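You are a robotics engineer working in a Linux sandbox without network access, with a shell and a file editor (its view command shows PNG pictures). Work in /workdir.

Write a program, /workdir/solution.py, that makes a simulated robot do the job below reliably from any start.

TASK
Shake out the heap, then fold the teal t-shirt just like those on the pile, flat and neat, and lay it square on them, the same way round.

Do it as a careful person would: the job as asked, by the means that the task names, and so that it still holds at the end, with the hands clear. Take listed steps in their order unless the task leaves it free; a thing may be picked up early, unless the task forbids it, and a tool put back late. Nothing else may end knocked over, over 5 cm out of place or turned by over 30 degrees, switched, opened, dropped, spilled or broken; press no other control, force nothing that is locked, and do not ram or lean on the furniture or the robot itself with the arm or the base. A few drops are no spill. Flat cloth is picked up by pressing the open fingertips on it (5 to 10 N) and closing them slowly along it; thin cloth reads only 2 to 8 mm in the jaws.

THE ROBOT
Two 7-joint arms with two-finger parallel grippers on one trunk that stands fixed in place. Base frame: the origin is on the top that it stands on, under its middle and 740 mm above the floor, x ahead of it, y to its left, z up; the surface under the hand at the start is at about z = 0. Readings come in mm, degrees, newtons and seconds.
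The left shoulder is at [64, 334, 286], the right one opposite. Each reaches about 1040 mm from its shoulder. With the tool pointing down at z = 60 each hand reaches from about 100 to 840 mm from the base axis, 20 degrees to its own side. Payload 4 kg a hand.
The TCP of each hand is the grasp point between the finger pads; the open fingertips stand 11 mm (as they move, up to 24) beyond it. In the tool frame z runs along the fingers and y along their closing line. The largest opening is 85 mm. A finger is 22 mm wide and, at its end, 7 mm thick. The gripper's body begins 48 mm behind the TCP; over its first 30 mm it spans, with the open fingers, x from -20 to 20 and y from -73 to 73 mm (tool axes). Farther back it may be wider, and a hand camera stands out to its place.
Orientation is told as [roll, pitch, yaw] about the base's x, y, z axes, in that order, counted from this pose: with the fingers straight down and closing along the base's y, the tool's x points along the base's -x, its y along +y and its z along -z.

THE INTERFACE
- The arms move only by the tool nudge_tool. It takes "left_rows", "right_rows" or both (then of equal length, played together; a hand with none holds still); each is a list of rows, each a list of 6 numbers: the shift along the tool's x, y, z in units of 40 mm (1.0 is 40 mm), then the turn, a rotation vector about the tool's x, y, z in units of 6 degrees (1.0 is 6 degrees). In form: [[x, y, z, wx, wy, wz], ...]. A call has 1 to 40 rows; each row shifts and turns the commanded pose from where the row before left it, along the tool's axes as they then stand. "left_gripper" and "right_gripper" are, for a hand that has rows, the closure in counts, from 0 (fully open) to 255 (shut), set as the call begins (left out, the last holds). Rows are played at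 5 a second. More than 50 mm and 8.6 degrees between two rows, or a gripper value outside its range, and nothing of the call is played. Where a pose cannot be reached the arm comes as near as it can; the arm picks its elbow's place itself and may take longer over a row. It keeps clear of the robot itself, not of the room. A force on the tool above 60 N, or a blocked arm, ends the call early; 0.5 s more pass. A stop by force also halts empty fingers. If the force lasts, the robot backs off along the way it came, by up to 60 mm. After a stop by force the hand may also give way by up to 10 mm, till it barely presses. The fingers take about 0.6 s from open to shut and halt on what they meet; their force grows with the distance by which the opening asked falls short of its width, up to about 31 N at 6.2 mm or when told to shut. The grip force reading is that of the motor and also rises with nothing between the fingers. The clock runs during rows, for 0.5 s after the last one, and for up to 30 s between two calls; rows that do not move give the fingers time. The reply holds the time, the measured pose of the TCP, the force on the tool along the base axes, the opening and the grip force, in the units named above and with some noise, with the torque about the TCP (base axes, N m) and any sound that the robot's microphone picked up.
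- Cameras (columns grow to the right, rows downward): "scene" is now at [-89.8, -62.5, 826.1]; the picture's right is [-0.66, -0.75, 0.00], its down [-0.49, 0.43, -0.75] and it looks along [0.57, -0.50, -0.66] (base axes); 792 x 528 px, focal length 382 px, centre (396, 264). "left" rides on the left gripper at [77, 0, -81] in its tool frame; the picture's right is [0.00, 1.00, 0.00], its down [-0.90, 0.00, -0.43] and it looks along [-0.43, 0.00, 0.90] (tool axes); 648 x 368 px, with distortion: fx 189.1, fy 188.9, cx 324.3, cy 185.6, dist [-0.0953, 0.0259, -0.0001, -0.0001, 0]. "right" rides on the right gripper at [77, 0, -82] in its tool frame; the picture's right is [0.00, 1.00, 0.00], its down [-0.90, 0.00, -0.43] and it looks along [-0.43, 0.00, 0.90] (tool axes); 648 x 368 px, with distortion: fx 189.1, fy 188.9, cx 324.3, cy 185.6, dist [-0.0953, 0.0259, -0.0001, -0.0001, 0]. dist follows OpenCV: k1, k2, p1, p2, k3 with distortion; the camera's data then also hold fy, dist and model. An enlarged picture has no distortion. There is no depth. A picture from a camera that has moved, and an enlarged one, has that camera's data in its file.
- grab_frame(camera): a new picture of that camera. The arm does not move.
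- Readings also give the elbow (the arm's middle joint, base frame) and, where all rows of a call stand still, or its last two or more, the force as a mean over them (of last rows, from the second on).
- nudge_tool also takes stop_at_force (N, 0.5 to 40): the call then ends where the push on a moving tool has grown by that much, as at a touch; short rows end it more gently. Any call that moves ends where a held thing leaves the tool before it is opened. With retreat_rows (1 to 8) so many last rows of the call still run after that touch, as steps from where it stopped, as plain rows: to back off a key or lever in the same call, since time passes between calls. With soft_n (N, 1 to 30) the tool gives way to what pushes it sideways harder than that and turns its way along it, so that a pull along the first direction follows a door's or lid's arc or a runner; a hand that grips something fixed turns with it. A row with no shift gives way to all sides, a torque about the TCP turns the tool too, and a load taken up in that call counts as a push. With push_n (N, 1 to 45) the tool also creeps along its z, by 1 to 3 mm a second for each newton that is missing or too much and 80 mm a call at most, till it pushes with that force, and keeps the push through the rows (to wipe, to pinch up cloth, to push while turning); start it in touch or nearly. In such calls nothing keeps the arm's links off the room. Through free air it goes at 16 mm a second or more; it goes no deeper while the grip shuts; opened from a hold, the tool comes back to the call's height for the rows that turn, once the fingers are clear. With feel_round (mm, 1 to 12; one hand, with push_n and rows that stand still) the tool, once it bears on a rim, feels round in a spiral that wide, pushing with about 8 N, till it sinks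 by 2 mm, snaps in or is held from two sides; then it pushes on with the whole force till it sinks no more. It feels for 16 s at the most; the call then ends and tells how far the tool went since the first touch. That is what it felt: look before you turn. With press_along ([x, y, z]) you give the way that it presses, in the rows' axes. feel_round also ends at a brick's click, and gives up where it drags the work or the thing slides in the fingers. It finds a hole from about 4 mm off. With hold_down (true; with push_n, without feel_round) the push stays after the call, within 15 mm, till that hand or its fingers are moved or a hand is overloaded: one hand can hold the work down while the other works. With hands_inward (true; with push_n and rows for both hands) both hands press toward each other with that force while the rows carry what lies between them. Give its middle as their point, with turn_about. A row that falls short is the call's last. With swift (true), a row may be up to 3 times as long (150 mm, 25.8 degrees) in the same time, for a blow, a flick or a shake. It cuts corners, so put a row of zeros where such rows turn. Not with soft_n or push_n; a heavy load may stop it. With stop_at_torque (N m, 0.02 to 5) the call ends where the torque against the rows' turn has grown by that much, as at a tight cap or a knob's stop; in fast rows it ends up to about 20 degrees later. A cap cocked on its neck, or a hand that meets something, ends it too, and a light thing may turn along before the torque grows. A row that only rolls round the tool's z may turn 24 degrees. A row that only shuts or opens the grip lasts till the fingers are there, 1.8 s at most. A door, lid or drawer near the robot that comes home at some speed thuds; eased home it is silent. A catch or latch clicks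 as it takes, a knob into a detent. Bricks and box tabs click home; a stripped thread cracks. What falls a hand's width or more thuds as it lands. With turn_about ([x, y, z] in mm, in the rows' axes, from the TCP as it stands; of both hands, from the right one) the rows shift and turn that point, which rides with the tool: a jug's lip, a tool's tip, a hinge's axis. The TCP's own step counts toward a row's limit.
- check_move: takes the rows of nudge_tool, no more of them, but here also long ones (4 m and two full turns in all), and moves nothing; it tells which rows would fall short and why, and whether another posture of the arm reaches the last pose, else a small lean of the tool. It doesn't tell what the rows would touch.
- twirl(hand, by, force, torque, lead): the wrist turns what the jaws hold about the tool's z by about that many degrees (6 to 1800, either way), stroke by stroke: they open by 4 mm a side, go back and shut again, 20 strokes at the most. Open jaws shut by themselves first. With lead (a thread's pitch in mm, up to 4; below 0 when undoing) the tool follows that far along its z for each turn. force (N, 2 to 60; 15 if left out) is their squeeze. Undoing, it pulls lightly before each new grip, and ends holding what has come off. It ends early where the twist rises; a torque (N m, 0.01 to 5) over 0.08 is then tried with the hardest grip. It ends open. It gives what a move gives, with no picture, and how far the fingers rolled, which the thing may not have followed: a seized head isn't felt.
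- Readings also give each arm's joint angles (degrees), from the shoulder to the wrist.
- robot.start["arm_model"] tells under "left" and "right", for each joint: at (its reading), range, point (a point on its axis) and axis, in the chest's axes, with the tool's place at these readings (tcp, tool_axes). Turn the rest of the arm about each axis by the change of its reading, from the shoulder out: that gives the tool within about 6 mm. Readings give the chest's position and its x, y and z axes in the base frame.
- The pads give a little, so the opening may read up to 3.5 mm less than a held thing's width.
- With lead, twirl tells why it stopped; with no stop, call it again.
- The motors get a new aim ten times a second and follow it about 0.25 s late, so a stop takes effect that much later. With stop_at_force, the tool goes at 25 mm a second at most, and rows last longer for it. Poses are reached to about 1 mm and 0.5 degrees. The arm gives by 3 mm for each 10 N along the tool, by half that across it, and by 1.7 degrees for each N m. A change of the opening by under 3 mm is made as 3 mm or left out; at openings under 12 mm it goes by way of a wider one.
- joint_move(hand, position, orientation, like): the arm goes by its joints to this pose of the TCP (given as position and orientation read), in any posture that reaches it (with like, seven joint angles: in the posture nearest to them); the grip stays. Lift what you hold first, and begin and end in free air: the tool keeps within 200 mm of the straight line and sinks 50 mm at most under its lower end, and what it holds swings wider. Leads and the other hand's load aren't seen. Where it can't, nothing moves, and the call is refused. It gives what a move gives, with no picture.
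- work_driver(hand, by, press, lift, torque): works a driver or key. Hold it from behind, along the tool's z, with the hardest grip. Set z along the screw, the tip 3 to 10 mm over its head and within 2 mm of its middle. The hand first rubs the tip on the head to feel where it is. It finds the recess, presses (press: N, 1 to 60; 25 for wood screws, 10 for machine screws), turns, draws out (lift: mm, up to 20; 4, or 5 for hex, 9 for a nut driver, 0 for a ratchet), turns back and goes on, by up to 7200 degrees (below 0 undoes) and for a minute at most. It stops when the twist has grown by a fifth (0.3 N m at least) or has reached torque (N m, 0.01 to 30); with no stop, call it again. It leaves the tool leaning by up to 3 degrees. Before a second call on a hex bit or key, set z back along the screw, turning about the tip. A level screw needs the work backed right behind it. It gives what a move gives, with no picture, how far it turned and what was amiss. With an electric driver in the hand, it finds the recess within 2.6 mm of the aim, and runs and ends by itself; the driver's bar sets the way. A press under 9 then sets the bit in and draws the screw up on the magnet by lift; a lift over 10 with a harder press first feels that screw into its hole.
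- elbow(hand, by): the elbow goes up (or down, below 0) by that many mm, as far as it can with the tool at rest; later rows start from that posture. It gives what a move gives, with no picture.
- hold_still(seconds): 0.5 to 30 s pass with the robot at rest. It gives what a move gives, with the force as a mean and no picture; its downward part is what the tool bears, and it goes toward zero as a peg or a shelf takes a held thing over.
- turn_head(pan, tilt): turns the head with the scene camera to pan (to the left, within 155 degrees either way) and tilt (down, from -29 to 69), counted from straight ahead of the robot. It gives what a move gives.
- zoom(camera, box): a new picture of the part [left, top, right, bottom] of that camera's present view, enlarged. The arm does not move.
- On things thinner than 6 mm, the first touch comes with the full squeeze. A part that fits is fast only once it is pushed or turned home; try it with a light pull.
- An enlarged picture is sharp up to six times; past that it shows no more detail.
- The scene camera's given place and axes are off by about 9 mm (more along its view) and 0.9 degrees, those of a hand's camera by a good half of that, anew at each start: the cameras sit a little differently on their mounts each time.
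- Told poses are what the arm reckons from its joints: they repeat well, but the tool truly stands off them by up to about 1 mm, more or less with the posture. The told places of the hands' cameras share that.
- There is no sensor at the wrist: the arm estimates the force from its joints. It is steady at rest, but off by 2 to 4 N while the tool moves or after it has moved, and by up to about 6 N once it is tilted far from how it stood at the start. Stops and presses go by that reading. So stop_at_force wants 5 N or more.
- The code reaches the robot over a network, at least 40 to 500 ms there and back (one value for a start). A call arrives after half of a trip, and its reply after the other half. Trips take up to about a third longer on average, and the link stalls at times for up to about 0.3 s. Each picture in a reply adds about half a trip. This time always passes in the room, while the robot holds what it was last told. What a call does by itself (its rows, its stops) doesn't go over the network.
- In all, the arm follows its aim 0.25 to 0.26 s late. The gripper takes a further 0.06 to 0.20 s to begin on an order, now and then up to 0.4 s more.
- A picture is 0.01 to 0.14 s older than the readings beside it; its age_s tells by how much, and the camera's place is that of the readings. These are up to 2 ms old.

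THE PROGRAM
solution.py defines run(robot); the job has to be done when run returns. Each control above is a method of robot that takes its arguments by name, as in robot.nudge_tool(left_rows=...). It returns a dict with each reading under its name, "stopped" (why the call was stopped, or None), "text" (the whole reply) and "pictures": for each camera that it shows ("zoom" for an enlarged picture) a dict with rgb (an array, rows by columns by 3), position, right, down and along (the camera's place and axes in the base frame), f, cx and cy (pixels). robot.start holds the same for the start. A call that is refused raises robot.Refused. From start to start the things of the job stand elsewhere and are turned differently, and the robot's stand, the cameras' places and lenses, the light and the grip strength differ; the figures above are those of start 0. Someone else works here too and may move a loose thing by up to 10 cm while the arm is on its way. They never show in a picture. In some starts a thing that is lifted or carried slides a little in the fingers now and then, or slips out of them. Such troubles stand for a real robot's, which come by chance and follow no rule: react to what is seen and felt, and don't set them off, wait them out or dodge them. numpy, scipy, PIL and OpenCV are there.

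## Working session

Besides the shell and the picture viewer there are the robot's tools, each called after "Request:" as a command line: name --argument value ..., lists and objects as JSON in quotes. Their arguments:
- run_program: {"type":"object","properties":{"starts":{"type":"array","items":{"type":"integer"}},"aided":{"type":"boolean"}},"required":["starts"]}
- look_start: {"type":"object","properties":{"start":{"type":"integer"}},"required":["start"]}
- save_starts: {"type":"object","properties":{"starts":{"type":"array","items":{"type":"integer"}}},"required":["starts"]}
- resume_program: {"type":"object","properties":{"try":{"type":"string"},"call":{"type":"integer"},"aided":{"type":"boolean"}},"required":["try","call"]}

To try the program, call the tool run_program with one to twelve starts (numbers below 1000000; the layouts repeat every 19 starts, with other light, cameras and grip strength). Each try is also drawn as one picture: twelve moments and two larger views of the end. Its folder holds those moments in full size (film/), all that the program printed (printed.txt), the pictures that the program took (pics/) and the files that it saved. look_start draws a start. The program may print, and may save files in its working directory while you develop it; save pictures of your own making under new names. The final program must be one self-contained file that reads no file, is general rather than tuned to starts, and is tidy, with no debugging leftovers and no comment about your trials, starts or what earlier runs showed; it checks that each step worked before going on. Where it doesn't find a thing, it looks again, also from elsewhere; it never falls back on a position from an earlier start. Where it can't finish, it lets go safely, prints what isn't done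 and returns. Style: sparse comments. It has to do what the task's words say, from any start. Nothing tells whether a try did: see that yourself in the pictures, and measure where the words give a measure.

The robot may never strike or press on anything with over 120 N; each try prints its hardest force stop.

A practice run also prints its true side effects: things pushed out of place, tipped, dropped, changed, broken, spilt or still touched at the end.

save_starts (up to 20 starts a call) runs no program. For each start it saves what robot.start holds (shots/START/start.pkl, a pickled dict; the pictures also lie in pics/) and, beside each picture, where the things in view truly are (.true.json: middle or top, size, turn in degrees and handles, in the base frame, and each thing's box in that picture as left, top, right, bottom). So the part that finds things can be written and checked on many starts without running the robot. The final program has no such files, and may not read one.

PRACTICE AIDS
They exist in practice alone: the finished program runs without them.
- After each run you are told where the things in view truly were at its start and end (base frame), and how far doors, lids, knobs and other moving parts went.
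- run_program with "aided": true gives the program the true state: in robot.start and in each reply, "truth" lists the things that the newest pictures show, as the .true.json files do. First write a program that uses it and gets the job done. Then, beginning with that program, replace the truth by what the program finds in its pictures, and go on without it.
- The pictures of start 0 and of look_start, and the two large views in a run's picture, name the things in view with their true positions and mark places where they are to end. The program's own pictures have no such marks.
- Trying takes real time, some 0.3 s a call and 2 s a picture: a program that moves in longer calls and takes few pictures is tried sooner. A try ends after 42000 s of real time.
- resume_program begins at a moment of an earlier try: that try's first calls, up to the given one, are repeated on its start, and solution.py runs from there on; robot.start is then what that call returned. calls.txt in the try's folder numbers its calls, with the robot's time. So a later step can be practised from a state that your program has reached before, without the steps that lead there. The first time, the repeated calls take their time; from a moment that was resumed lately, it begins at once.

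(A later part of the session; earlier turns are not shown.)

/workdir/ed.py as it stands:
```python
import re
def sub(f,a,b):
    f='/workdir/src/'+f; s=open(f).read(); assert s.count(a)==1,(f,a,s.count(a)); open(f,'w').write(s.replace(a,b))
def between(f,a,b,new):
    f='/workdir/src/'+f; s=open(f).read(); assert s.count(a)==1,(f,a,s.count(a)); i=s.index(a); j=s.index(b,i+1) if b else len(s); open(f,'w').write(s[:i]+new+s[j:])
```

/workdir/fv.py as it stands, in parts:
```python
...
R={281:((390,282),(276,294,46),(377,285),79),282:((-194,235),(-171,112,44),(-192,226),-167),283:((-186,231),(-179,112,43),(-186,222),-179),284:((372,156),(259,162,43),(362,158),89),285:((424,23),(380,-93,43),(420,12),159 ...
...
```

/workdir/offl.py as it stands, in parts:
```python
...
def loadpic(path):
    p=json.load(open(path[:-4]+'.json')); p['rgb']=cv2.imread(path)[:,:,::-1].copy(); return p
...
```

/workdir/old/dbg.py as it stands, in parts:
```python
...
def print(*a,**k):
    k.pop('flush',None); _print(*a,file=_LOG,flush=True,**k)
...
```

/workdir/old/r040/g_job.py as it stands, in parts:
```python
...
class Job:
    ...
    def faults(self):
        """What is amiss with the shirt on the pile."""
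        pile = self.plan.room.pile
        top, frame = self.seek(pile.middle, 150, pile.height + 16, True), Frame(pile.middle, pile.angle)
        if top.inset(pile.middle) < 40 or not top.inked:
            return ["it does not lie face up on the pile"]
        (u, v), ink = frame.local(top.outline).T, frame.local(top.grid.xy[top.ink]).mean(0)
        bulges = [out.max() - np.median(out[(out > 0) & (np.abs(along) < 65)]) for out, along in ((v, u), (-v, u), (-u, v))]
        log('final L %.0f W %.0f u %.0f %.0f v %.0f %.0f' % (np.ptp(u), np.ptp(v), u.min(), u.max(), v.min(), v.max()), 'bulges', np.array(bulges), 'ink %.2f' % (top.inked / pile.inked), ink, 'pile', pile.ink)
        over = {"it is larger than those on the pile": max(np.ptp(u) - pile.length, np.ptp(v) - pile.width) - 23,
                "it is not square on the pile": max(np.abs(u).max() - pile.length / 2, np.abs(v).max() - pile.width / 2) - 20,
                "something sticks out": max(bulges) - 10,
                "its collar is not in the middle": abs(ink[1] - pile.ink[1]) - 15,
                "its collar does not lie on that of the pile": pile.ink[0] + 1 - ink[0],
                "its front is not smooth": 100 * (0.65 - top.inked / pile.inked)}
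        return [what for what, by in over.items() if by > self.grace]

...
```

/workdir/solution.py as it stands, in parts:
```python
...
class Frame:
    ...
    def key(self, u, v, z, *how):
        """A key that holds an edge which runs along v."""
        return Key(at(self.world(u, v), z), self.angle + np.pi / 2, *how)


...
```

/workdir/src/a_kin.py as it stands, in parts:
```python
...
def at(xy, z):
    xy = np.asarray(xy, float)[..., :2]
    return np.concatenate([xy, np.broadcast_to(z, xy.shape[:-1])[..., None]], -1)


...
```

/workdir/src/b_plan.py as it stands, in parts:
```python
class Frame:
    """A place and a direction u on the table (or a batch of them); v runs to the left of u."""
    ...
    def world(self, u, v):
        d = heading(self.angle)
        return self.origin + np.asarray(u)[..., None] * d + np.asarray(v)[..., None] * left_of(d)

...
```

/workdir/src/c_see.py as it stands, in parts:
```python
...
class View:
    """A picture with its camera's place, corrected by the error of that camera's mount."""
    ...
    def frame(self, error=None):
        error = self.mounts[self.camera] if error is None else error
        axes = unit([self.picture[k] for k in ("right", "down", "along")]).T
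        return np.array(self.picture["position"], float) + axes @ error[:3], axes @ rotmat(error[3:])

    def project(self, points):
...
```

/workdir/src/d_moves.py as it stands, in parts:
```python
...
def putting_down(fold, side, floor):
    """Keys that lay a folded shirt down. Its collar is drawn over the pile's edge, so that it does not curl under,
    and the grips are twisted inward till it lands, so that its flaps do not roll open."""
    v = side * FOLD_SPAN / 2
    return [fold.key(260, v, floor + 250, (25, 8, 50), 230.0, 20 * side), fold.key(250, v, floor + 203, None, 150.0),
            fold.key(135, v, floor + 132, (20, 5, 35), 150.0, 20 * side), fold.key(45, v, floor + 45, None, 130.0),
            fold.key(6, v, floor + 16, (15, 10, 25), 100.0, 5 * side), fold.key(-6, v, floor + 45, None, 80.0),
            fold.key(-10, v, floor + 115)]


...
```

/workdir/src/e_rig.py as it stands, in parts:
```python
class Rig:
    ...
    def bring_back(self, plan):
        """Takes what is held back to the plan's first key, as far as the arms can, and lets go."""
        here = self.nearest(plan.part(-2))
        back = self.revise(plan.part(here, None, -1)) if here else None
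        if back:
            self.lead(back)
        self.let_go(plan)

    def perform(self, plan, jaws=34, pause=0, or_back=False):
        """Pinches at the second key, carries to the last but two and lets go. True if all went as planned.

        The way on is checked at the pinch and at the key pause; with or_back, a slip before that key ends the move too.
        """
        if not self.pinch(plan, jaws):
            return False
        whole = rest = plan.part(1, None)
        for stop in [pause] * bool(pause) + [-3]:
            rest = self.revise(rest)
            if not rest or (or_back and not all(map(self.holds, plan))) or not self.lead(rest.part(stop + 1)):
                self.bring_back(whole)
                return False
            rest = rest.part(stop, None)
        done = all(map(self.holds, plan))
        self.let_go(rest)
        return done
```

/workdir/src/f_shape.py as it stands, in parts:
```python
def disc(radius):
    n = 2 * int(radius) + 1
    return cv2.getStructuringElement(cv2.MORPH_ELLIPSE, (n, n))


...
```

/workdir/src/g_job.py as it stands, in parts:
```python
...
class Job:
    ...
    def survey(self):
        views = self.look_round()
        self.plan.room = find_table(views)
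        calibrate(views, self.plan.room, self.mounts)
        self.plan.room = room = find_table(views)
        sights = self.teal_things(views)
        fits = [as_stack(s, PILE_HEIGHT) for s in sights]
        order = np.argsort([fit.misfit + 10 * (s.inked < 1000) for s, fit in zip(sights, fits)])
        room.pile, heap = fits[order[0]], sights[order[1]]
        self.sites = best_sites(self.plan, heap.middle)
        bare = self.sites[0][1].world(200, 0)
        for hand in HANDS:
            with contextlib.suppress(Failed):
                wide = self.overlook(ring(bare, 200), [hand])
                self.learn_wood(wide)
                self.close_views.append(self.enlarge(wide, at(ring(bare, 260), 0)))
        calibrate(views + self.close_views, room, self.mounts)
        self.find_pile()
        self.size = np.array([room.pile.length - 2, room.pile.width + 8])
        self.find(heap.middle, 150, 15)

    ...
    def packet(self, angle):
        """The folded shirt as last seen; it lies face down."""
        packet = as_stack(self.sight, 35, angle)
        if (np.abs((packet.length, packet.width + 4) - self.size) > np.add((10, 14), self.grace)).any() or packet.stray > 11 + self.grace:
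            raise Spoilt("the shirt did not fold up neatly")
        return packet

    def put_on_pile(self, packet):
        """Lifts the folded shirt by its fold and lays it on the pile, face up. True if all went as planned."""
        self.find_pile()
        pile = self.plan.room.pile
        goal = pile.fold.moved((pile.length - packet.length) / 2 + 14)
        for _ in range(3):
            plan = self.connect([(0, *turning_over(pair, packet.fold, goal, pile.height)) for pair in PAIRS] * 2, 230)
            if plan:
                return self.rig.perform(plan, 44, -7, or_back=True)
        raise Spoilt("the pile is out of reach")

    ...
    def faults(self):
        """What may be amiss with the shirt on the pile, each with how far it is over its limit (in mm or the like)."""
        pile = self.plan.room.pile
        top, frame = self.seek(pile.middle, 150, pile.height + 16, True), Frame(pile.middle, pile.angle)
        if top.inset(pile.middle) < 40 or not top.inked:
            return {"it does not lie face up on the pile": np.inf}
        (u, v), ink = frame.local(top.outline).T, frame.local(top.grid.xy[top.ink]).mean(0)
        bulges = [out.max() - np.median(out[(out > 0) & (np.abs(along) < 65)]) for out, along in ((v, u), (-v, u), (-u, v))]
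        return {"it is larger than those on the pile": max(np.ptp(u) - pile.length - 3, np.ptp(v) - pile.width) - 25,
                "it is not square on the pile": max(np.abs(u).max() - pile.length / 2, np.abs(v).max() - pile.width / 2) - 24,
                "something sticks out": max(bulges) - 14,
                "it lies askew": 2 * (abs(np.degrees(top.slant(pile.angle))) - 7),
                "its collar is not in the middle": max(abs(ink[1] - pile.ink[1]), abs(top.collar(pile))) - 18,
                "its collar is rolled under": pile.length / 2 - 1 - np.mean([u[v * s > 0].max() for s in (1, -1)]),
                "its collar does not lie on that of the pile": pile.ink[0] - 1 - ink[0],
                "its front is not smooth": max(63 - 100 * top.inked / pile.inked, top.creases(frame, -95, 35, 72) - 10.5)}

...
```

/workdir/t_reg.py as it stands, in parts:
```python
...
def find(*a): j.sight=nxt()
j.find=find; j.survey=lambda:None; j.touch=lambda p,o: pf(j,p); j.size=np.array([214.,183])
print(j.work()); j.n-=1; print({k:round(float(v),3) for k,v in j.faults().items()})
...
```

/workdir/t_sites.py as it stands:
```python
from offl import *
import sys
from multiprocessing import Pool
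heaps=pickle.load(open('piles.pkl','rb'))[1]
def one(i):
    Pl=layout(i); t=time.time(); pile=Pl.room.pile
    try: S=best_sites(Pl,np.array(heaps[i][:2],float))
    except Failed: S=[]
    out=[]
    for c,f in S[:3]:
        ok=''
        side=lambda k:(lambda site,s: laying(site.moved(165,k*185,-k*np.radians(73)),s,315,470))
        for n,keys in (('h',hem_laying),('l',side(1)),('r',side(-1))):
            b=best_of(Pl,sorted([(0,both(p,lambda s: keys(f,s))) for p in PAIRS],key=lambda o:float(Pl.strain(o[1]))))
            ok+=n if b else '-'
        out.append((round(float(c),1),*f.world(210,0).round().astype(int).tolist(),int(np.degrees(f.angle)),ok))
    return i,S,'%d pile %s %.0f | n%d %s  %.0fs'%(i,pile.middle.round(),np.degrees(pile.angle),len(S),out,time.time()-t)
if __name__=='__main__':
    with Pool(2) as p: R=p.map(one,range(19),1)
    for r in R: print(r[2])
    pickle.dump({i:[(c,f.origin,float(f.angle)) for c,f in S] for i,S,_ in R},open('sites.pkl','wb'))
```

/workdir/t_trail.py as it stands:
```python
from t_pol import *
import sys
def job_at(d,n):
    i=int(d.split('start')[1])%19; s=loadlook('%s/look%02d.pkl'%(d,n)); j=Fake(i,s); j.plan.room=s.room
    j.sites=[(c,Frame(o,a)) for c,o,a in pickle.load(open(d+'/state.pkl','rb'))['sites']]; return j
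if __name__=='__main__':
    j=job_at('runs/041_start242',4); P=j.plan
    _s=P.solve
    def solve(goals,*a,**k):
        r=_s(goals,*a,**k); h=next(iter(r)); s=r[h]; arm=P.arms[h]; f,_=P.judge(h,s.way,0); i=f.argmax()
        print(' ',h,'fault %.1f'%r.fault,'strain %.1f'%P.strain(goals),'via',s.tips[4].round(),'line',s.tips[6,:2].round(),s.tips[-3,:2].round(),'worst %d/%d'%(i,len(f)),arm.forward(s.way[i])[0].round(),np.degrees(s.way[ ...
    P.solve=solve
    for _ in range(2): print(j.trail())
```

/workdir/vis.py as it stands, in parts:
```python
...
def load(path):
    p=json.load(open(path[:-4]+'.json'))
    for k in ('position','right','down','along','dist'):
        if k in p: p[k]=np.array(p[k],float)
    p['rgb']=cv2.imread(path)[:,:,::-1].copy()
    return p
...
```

View /workdir/v/final049.png

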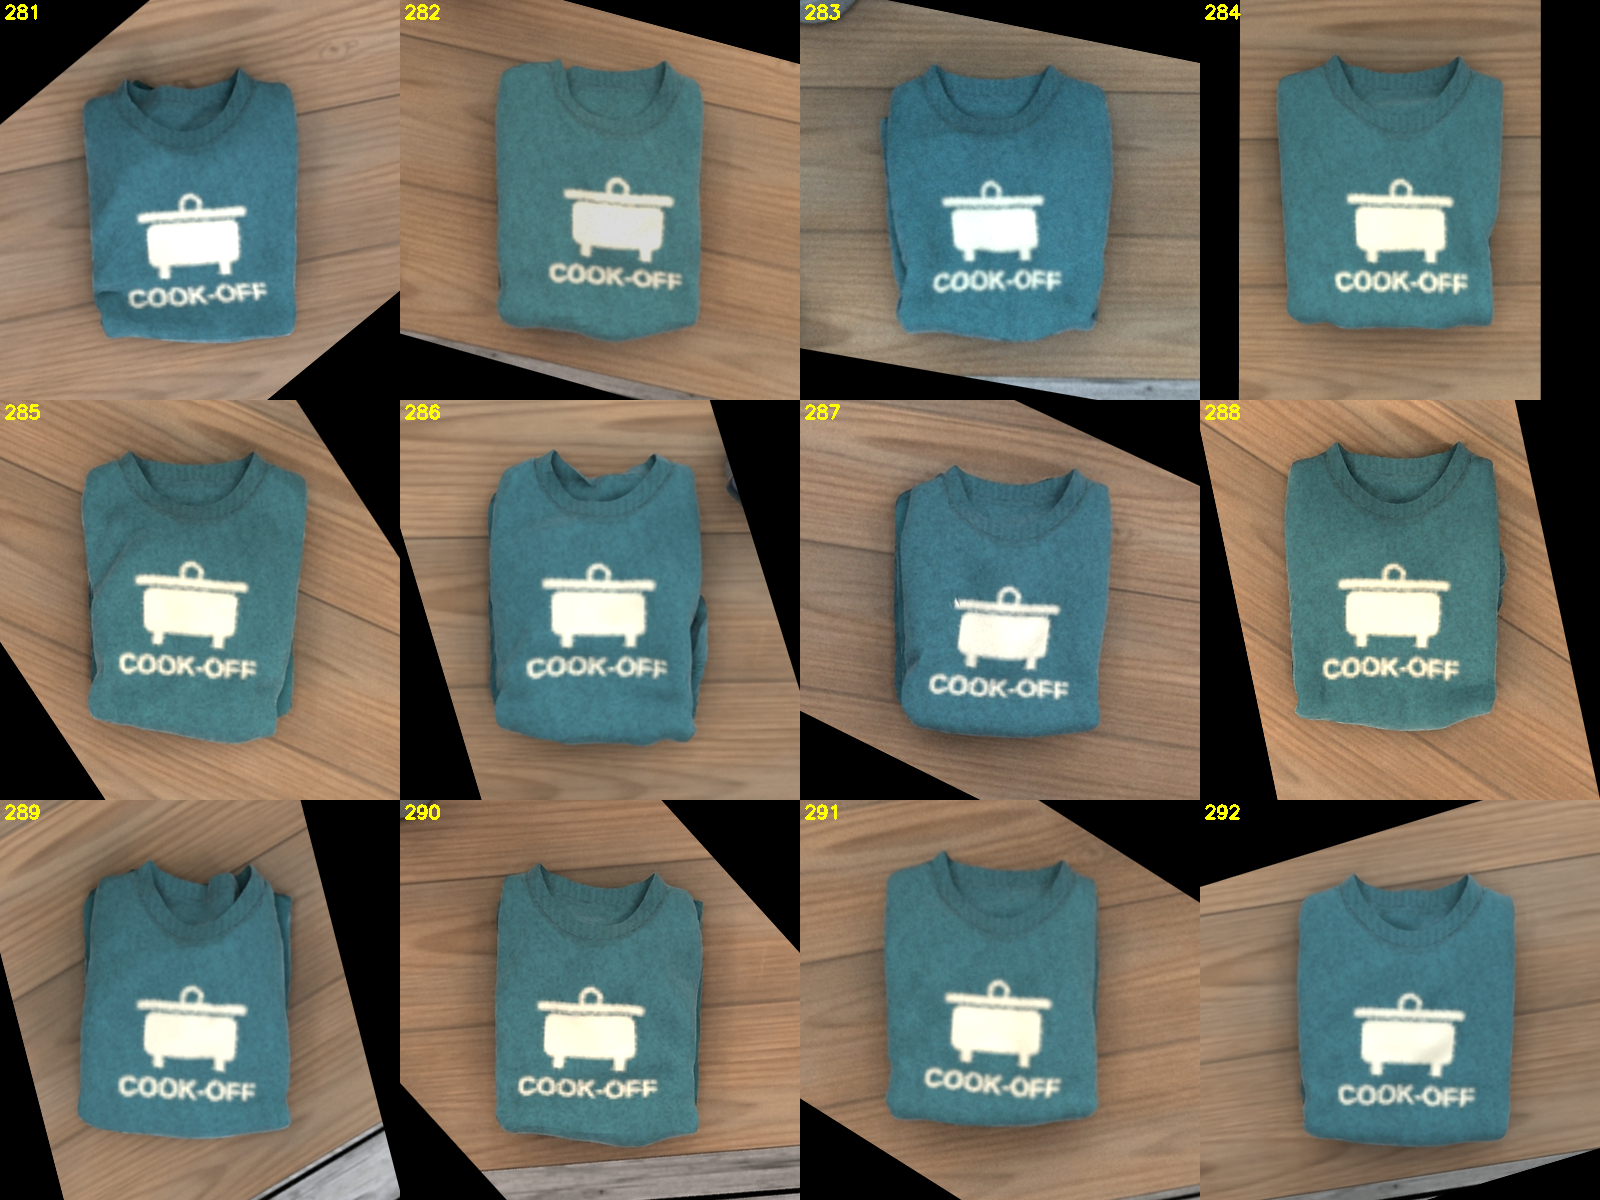

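```bash
cd /workdir; python3 - <<'EOF'
import json,glob
f=sorted(glob.glob('shots/0/pics/*scene.true.json')+glob.glob('shots/0/*scene*.true.json'))[0]
T=json.load(open(f)); T=T if isinstance(T,list) else T.get('things',T)
for t in T: print({k:v for k,v in t.items() if k not in('box',)})
EOF
cat > fv2.py <<'EOF'
from offl import *
import re,sys
exec([l for l in open('fv.py') if l.startswith('R=')][0])
def num(s): return int(os.path.basename(s).split('_')[0])
def outline(f,F,z):
    v=View(loadpic(f),'left',{'left':np.zeros(6)},[])
    uu,vv=np.mgrid[170:-170:-0.5,170:-170:-0.5]
    uv=v.project(at(F.world(uu,vv),z(uu))).astype('f4'); rgb=cv2.remap(v.rgb,uv[...,0],uv[...,1],cv2.INTER_LINEAR)
    d=cv2.GaussianBlur(rgb[...,2]-rgb[...,0],(0,0),1.5); ok=rgb.sum(-1)>20
    inner=np.median(d[(abs(uu)<95)&(abs(vv)<75)]); outer=np.median(d[ok&(abs(vv)>120)])
    mask=ndimage.binary_fill_holes((d>(inner+outer)/2)&ok); mask=cv2.morphologyEx(mask.astype('u1'),cv2.MORPH_OPEN,disc(2))
    lab,_=ndimage.label(mask); mask=lab==lab[340,340]
    return uu[mask],vv[mask],v.frame()[0]
for k,(m,n,p,a) in R.items():
    F=Frame(p,np.radians(a+90)); Z=sorted(glob.glob('runs/049_start%d/pics/*_zoom.png'%k),key=num)
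    u0,v0,e0=outline(Z[-2],F,lambda u:38+0*u); u,v,e=outline(Z[-1],F,lambda u:50-u*5/115)
    print(k,'pile L %.0f W %.0f u %.0f %.0f v %.0f %.0f'%(np.ptp(u0),np.ptp(v0),u0.min(),u0.max(),v0.min(),v0.max()),'| shirt L %.0f W %.0f u %.0f %.0f v %.0f %.0f'%(np.ptp(u),np.ptp(v),u.min(),u.max(),v.min(),v.max()),'eye z',e0[2].round(),e[2].round())
EOF
OMP_NUM_THREADS=1 python3 fv2.py
```

```text
{'name': 'teal t-shirt', 'centre': [622.0, -431.0, 32.0], 'corners': [[734.0, -440.0, 4.0], [534.0, -338.0, 9.0], [513.0, -425.0, 2.0], [724.0, -496.0, 4.0]], 'top_z': 112.0, 'own_corners': [[693.0, -396.0, 1.0], [629.0, -431.0, 1.0], [540.0, -356.0, 1.0], [701.0, -481.0, 1.0]], 'lies_open': 0.2, 'neck': [535.0, -439.0, 5.0]}
{'name': 'folded teal t-shirt', 'centre': [420.0, 12.0, 31.0], 'size': [189.0, 229.0, 21.0], 'yaw': 159.0, 'tilt': 0, 'foot_top_z': [21.0, 42.0]}
{'name': 'folded teal t-shirt', 'centre': [419.0, 2.0, 10.0], 'size': [189.0, 229.0, 21.0], 'yaw': 157.0, 'tilt': 0, 'foot_top_z': [-2.0, 22.0]}
281 pile L 218 W 179 u -116 102 v -88 91 | shirt L 234 W 184 u -120 114 v -84 101 eye z 528.0 561.0
282 pile L 220 W 179 u -108 111 v -88 92 | shirt L 241 W 178 u -120 122 v -88 90 eye z 585.0 543.0
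283 pile L 219 W 178 u -114 104 v -86 93 | shirt L 237 W 198 u -120 118 v -96 103 eye z 571.0 530.0
284 pile L 222 W 180 u -112 109 v -82 98 | shirt L 234 W 194 u -108 126 v -88 106 eye z 560.0 583.0
285 pile L 217 W 178 u -112 106 v -91 87 | shirt L 250 W 194 u -121 128 v -92 102 eye z 546.0 530.0
286 pile L 226 W 184 u -108 118 v -95 89 | shirt L 252 W 188 u -122 129 v -91 97 eye z 549.0 532.0
287 pile L 222 W 182 u -112 110 v -90 92 | shirt L 232 W 186 u -116 116 v -96 90 eye z 576.0 540.0
288 pile L 224 W 182 u -122 101 v -90 92 | shirt L 246 W 190 u -110 136 v -91 100 eye z 556.0 529.0
289 pile L 222 W 182 u -112 110 v -82 100 | shirt L 237 W 182 u -116 120 v -78 104 eye z 572.0 526.0
290 pile L 222 W 180 u -111 112 v -90 91 | shirt L 242 W 178 u -124 118 v -88 90 eye z 552.0 599.0
291 pile L 218 W 179 u -114 105 v -90 90 | shirt L 235 W 184 u -106 128 v -84 100 eye z 527.0 547.0
292 pile L 216 W 176 u -113 103 v -79 97 | shirt L 232 W 186 u -123 108 v -98 88 eye z 529.0 534.0
```

View /workdir/runs/049_start286/film.png

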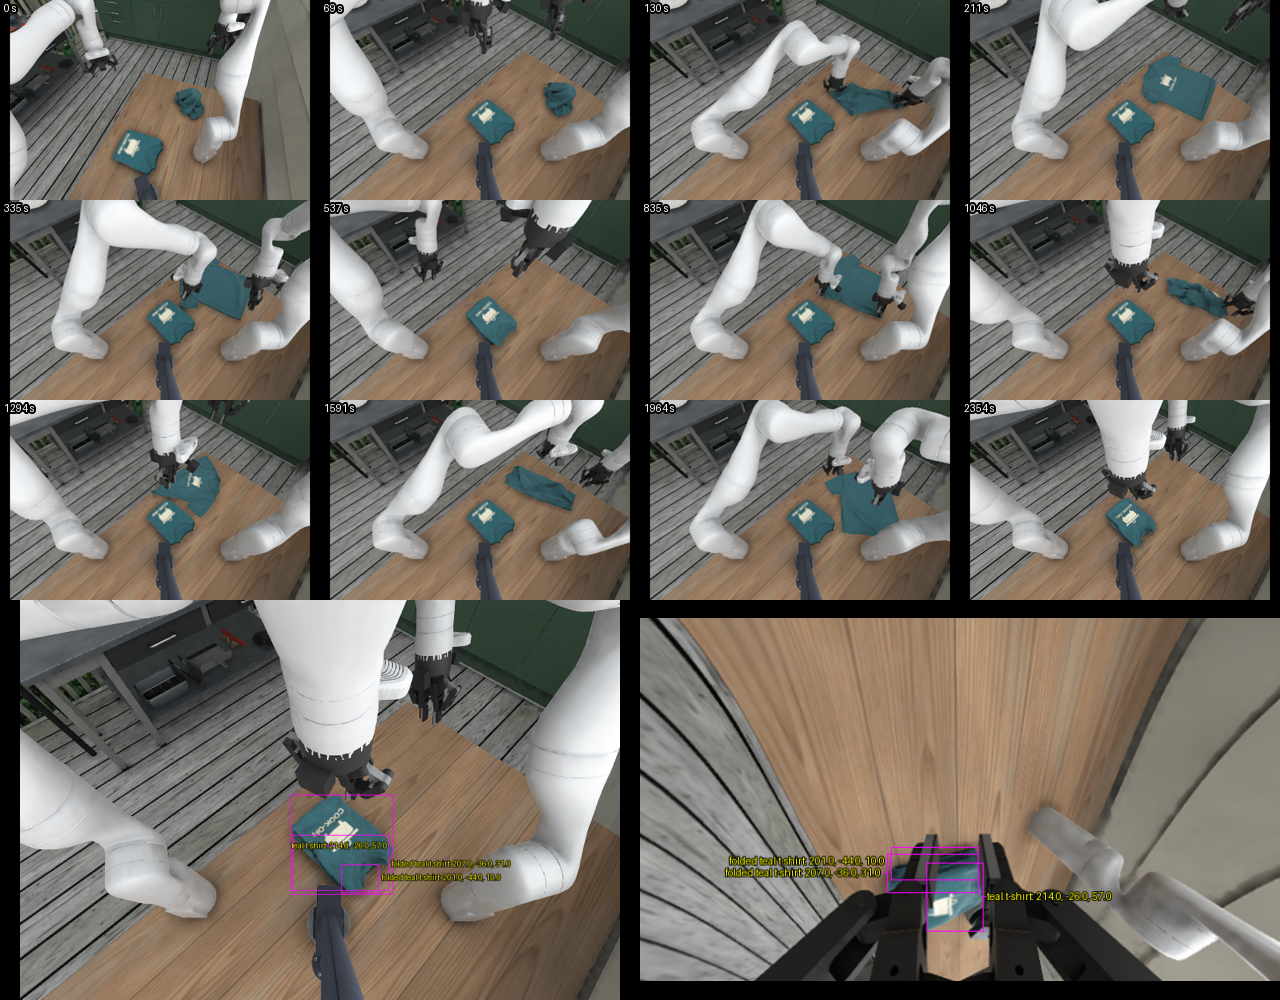

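```bash
cd /workdir; cat > ln.py <<'EOF'
import glob,re,numpy as np
rows=[]
for f in sorted(glob.glob('runs/04[48]_*/log.txt')):
    st=pk=None
    for l in open(f):
        w=l.split()
        if len(w)<3: continue
        if w[1]=='sites': pile=float(w[-2])
        if w[1]=='strip': st=float(w[2]),float(w[-1])
        if w[1]=='packet': pk=float(w[2]),float(w[3]),float(w[5]); print(f[5:17],'pile %.0f strip %.0f end %.0f packet %.0f x %.0f stray %.0f'%(pile,*st,*pk),end='')
        if w[1]=='final': print('  ->',' '.join(w[2:12]),end=''); rows.append((pile,*st,pk[0],float(w[3])))
        if w[1]=='FAULTS':
            if pk: print(' ',' '.join(w[2:])[:60])
            pk=None
r=np.array(rows); print(len(r),r.mean(0).round(1),r.std(0).round(1)); print(np.corrcoef(r.T).round(2))
EOF
python3 ln.py | cut -c1-190
```

```text
044_start247 pile 216 strip 424 end 363 packet 219 x 188 stray 4  -> L 241 W 191 u -124 118 v -88 103  ['it is larger than those on the pile', 'its collar is not i
044_start247 pile 216 strip 428 end 372 packet 217 x 171 stray 9  -> L 230 W 185 u -113 116 v -94 91  []
044_start248 pile 213 strip 407 end 333 packet 231 x 165 stray 13044_start248 pile 213 strip 424 end 367 packet 213 x 175 stray 3  -> L 232 W 181 u -115 117 v -95 87  []
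044_start250 pile 214 strip 429 end 376 packet 207 x 166 stray 3  -> L 224 W 183 u -110 115 v -97 85  []
044_start251 pile 214 strip 427 end 371 packet 221 x 171 stray 4  -> L 240 W 175 u -122 118 v -90 85  []
044_start252 pile 216 strip 435 end 383 packet 215 x 170 stray 5  -> L 239 W 176 u -123 117 v -87 90  []
044_start254 pile 215 strip 425 end 367 packet 207 x 174 stray 2  -> L 225 W 175 u -117 108 v -88 87  ['its collar is rolled under']
044_start254 pile 215 strip 427 end 371 packet 212 x 176 stray 3  -> L 226 W 184 u -118 108 v -87 97  ['its collar is rolled under']
044_start254 pile 215 strip 428 end 373 packet 210 x 175 stray 5  -> L 225 W 174 u -117 108 v -85 89  ['its collar is rolled under']
044_start254 pile 215 strip 419 end 353 packet 221 x 180 stray 6  -> L 247 W 199 u -122 125 v -110 89  ['it is larger than those on the pile']
044_start254 pile 215 strip 422 end 360 packet 217 x 176 stray 3  -> L 236 W 176 u -119 117 v -90 86  []
044_start256 pile 214 strip 424 end 365 packet 218 x 180 stray 8  -> L 239 W 181 u -118 121 v -91 90  []
044_start257 pile 213 strip 430 end 379 packet 209 x 178 stray 4  -> L 226 W 182 u -108 117 v -91 91  []
044_start261 pile 214 strip 431 end 379 packet 214 x 168 stray 3  -> L 231 W 191 u -110 120 v -105 86  ['something sticks out']
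044_start261 pile 214 strip 424 end 366 packet 208 x 175 stray 7  -> L 231 W 184 u -112 120 v -85 100  []
044_start262 pile 214 strip 434 end 386 packet 213 x 170 stray 2  -> L 233 W 176 u -115 118 v -89 87  []
044_start263 pile 215 strip 428 end 371 packet 215 x 170 stray 3  -> L 238 W 211 u -115 123 v -89 122  ['it is larger than those on the pile', 'it is not square on
044_start263 pile 215 strip 424 end 362 packet 211 x 183 stray 4  -> L 231 W 199 u -110 121 v -103 97  ['it is larger than those on the pile']
044_start263 pile 215 strip 425 end 365 packet 214 x 184 stray 5  -> L 235 W 188 u -116 119 v -91 97  []
044_start264 pile 212 strip 427 end 376 packet 208 x 173 stray 3  -> L 230 W 203 u -106 124 v -105 98  ['it is larger than those on the pile', 'it lies askew']
044_start264 pile 212 strip 427 end 376 packet 212 x 179 stray 4  -> L 230 W 189 u -112 118 v -91 98  []
048_start249 pile 213 strip 430 end 381 packet 214 x 164 stray 4048_start249 pile 213 strip 424 end 368 packet 209 x 173 stray 4  -> L 232 W 178 u -119 113 v -88 90  []
048_start253 pile 214 strip 431 end 381 packet 211 x 192 stray 3048_start253 pile 214 strip 429 end 378 packet 211 x 170 stray 4  -> L 235 W 184 u -112 123 v -87 97  []
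048_start255 pile 217 strip 432 end 377 packet 213 x 166 stray 3  -> L 237 W 221 u -111 126 v -98 123  ['it is larger than those on the pile', 'it is not square on
048_start255 pile 217 strip 432 end 378 packet 208 x 176 stray 4  -> L 232 W 185 u -110 123 v -99 87  []
048_start258 pile 213 strip 420 end 362 packet 214 x 172 stray 4  -> L 228 W 175 u -120 108 v -87 89  ['its collar is rolled under']
048_start258 pile 213 strip 420 end 362 packet 211 x 174 stray 3  -> L 234 W 192 u -116 117 v -102 90  []
048_start259 pile 215 strip 430 end 378 packet 220 x 173 stray 5  -> L 238 W 175 u -120 118 v -91 84  []
048_start260 pile 215 strip 425 end 368 packet 218 x 171 stray 6  -> L 242 W 184 u -127 115 v -97 87  ['it is larger than those on the pile', 'its collar is not i
048_start260 pile 215 strip 423 end 363 packet 219 x 167 stray 3  -> L 238 W 172 u -123 115 v -83 90  []
048_start265 pile 214 strip 423 end 366 packet 208 x 175 stray 4  -> L 229 W 179 u -113 117 v -93 86  []
048_start266 pile 214 strip 429 end 379 packet 213 x 180 stray 8  -> L 226 W 198 u -118 108 v -97 101  ['it is larger than those on the pile', 'something sticks ou
048_start266 pile 214 strip 425 end 372 packet 216 x 180 stray 12048_start266 pile 214 strip 420 end 362 packet 208 x 173 stray 6  -> L 231 W 191 u -116 114 v -101 90  ['something sticks out
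048_start266 pile 214 strip 425 end 371 packet 217 x 179 stray 5  -> L 235 W 219 u -119 116 v -105 113  ['it is larger than those on the pile', 'it is not square on
048_start266 pile 214 strip 424 end 369 packet 214 x 183 stray 9  -> L 235 W 204 u -119 115 v -103 101  ['it is larger than those on the pile']
048_start266 pile 214 strip 427 end 376 packet 215 x 175 stray 7  -> L 238 W 199 u -117 121 v -101 98  []
048_start267 pile 216 strip 417 end 351 packet 207 x 181 stray 4  -> L 239 W 200 u -113 126 v -109 91  ['it is larger than those on the pile', 'its collar is not i
048_start267 pile 216 strip 428 end 372 packet 221 x 177 stray 3  -> L 239 W 207 u -115 124 v -115 91  ['it is larger than those on the pile', 'it is not square on
048_start267 pile 216 strip 425 end 367 packet 218 x 170 stray 3  -> L 240 W 181 u -122 118 v -85 95  []
048_start270 pile 215 strip 421 end 361 packet 211 x 181 stray 3  -> L 237 W 195 u -119 118 v -105 90  []
048_start271 pile 215 strip 434 end 386 packet 213 x 165 stray 3  -> L 231 W 172 u -131 100 v -85 88  ['it is not square on the pile', 'its collar is rolled under
048_start271 pile 215 strip 431 end 380 packet 214 x 168 stray 2  -> L 252 W 189 u -130 121 v -88 101  ['it is larger than those on the pile', 'it is not square on
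048_start271 pile 215 strip 424 end 366 packet 210 x 174 stray 4  -> L 233 W 176 u -119 114 v -87 89  []
048_start280 pile 216 strip 423 end 364 packet 214 x 170 stray 5  -> L 245 W 177 u -121 124 v -87 89  ['it is larger than those on the pile']
048_start280 pile 216 strip 436 end 389 packet 212 x 173 stray 7  -> L 228 W 180 u -113 115 v -89 91  []
45 [214.7 426.4 370.5 213.3 234.3] [1.1 4.4 8.4 4.1 6. ]
[[ 1.    0.25  0.01  0.24  0.37]
 [ 0.25  1.    0.96 -0.01 -0.17]
 [ 0.01  0.96  1.   -0.08 -0.25]
 [ 0.24 -0.01 -0.08  1.    0.6 ]
 [ 0.37 -0.17 -0.25  0.6   1.  ]]
```

```bash
cd /workdir; python3 - <<'EOF'
from ed import *
sub('g_job.py','room.pile.length - 2, room.pile.width + 8','room.pile.length - 8, room.pile.width + 8')
sub('g_job.py','(pile.length - packet.length) / 2 + 14','(pile.length - packet.length) / 2 + 17')
sub('g_job.py','np.ptp(u) - pile.length - 3,','np.ptp(u) - pile.length,')
sub('d_moves.py','fold.key(260, v, floor + 250,','fold.key(254, v, floor + 244,')
sub('d_moves.py','fold.key(250, v, floor + 203,','fold.key(244, v, floor + 197,')
sub('d_moves.py','fold.key(135, v, floor + 132,','fold.key(131, v, floor + 128,')
EOF
sed -i 's/np.array(\[214.,183\])/np.array([208.,183])/' t_reg.py; OMP_NUM_THREADS=1 python3 t_reg.py 2>&1 | sed -n '1p;19,23p' | cut -c1-160
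cat src/[a-y]_*.py > solution.py; python3 -m py_compile solution.py; diff old/final_candidate1.py solution.py | grep '^>' ; sed -n '60,66p' runs/049_start286/calls.txt | cut -c1-220; grep -ho 'stopped.*\|thud.*\|slip.*' runs/049_*/calls.txt | cut -c1-80 | sort | uniq -c | head; grep -n 'hem_folding' src/*.py | cut -c1-170
```

```text
sites [('1.521234', '118.698728'), ('3.180432', '250.481532'), ('3.183782', '424.831948'), ('3.593883', '163.393647'), ('4.589239', '523.688464')]
  perform ['1.806135', '-4.055444']
  perform ['-1.291633']
[]
{'it is larger than those on the pile': -6.734, 'it is not square on the pile': -13.839, 'something sticks out': -8.218, 'it lies askew': -11.791, 'its collar i
  perform ['-3.469645']
>     return [fold.key(254, v, floor + 244, (25, 8, 50), 230.0, 20 * side), fold.key(244, v, floor + 197, None, 150.0),
>             fold.key(131, v, floor + 128, (20, 5, 35), 150.0, 20 * side), fold.key(45, v, floor + 45, None, 130.0),
>         self.size = np.array([room.pile.length - 8, room.pile.width + 8])
>         goal = pile.fold.moved((pile.length - packet.length) / 2 + 17)
>         return {"it is larger than those on the pile": max(np.ptp(u) - pile.length, np.ptp(v) - pile.width) - 25,
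60 162.8 s joint_move
61 166.1 s joint_move
62 169.4 s joint_move
63 176.2 s joint_move
64 177.6 s nudge_tool
65 179.2 s nudge_tool
66 181.9 s nudge_tool
src/d_moves.py:77:def hem_folding(hem, side, span=105, end=355, pinch=PINCH):
src/d_moves.py:262:            + 0.4 * (sum(easiest(plan, lambda s: keys(site, s)) for keys in (hem_laying, shoulder_laying, hem_folding)) + sides)
src/d_moves.py:277:            tasks += [[(0, both(p, lambda s: keys(site, s))) for p in PAIRS] for keys in (shoulder_laying, hem_folding)]
src/g_job.py:281:                and self.first_plan([[both(pair, lambda s: hem_folding(frame, s, pinch=(30, 45, 9))) for pair in PAIRS]])
src/g_job.py:351:            plan = self.first_plan([both(pair, lambda s: hem_folding(hem, s, span, end, pinch)) for pair in PAIRS] for pinch in PINCHES)
```

```bash
cd /workdir; python3 - <<'EOF'
from ed import *
sub('d_moves.py','span=105, end=355,','span=105, end=367,')
sub('e_rig.py','''                self.bring_back(whole)
''','''                print("A carry had to be broken off.")
                self.bring_back(whole)
''')
sub('e_rig.py','''        done = all(map(self.holds, plan))
''','''        done = all(map(self.holds, plan))
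        if not done:
            print("The shirt slipped from a hand.")
''')
EOF
cp sites.pkl old/sites_before.pkl; time OMP_NUM_THREADS=1 python3 t_sites.py | cut -c1-150
```

```text
0 pile [420.  12.] 249 | n5 [(3.9, 542, -354, 14, 'h-r'), (5.0, 485, -374, 185, 'h--'), (5.0, 519, -359, -160, 'h--')]  27s
1 pile [207. -36.] 224 | n5 [(8.0, 415, -272, 28, 'h-r'), (9.6, 356, -358, -2, 'h-r'), (10.5, 384, -370, -151, 'hl-')]  27s
2 pile [339. 342.] -171 | n5 [(1.2, 342, -15, -7, 'hlr'), (2.4, 315, -90, -33, 'hlr'), (2.7, 309, -75, 47, 'hlr')]  14s
3 pile [345. 291.] -147 | n5 [(1.9, 329, -84, -13, 'hlr'), (2.8, 340, -110, 111, 'hlr'), (2.9, 317, -109, -37, 'h-r')]  17s
4 pile [392. -25.] 149 | n4 [(7.1, 354, 365, 1, 'hl-'), (8.3, 360, 356, 179, 'hlr'), (11.1, 346, 526, -9, 'h--')]  27s
5 pile [-177.  236.] -95 | n5 [(8.4, -414, -117, 164, 'hl-'), (9.9, -355, -128, 189, 'hl-'), (10.1, -402, -110, 142, 'hlr')]  42s
6 pile [246.   3.] 214 | n5 [(2.7, 437, -277, 15, 'h-r'), (3.6, 521, -322, 38, 'h--'), (4.6, 467, -325, -172, 'h-r')]  21s
7 pile [364. 169.] 216 | n5 [(1.6, 498, -144, 18, 'hlr'), (3.7, 464, -183, -4, 'hlr'), (3.8, 395, -218, 19, 'hlr')]  25s
8 pile [-174.  194.] -111 | n5 [(9.1, 282, 112, 8, 'hlr'), (9.5, 285, 108, 105, 'hlr'), (10.0, 292, -11, 0, 'hlr')]  46s
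9 pile [366. -37.] 150 | n2 [(7.2, 348, 355, 0, 'hl-'), (9.5, 354, 351, -180, 'hlr')]  35s
10 pile [213. 218.] -119 | n5 [(2.4, 441, -61, 40, 'hlr'), (2.7, 446, -78, 150, 'hlr'), (3.0, 442, -93, 183, '-lr')]  25s
11 pile [255. -22.] 204 | n5 [(3.4, 445, -296, 8, 'h-r'), (6.4, 498, -270, 34, 'h-r'), (8.3, 501, -326, 60, 'hl-')]  21s
12 pile [ 371. -113.] 158 | n5 [(6.9, 357, 351, 0, 'hl-'), (9.4, 331, 246, 34, 'hlr'), (9.4, 356, 352, -179, 'h-r')]  43s
13 pile [395.  -2.] 221 | n5 [(2.9, 549, -315, 22, 'h-r'), (5.5, 653, -243, 35, 'h-r'), (5.7, 591, -346, 45, 'h--')]  19s
14 pile [-181.  188.] -82 | n5 [(8.5, -398, -161, -187, 'hl-'), (8.8, -414, -138, 151, 'hl-'), (10.8, -449, -101, 128, 'hlr')]  32s
15 pile [377. 285.] 169 | n5 [(1.6, 316, -71, -19, 'hlr'), (3.2, 301, -122, -42, 'hlr'), (3.2, 328, -100, 113, 'hlr')]  16s
16 pile [-179.  235.] -80 | n3 [(8.1, -420, -116, 163, 'hl-'), (8.9, -397, -126, 186, 'hl-'), (9.4, -408, -95, 138, 'hlr')]  24s
17 pile [-186.  212.] -88 | n4 [(7.8, -413, -117, 164, 'hl-'), (8.7, -358, -136, 189, 'hl-'), (10.1, -425, -115, 141, 'hlr')]  29s
18 pile [362. 158.] 179 | n5 [(4.1, 326, -173, -19, 'hlr'), (5.8, 332, -194, 98, 'hlr'), (5.8, 317, -222, -45, 'h-r')]  24s
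real	4m26.917s
user	8m27.800s
sys	0m3.252s
```

```bash
cd /workdir; cat src/[a-y]_*.py > solution.py; python3 -m py_compile solution.py && cp solution.py old/final_candidate2.py; OMP_NUM_THREADS=1 python3 t_reg.py 2>&1 | tail -9 | cut -c1-100; md5sum solution.py
```

```text
[]
{'it is larger than those on the pile': -6.734, 'it is not square on the pile': -13.839, 'something 
  perform ['-3.469645']
{'scene': '0.000000', 'left': '0.000000', 'right': '0.000000'}
0.423200 2.195236
-3.416220
2.195236
nudge {'left_rows': '3.099963'}
890.812674
770ba45ecd6ce9fe344cedf93d5ae7ec  solution.py
```

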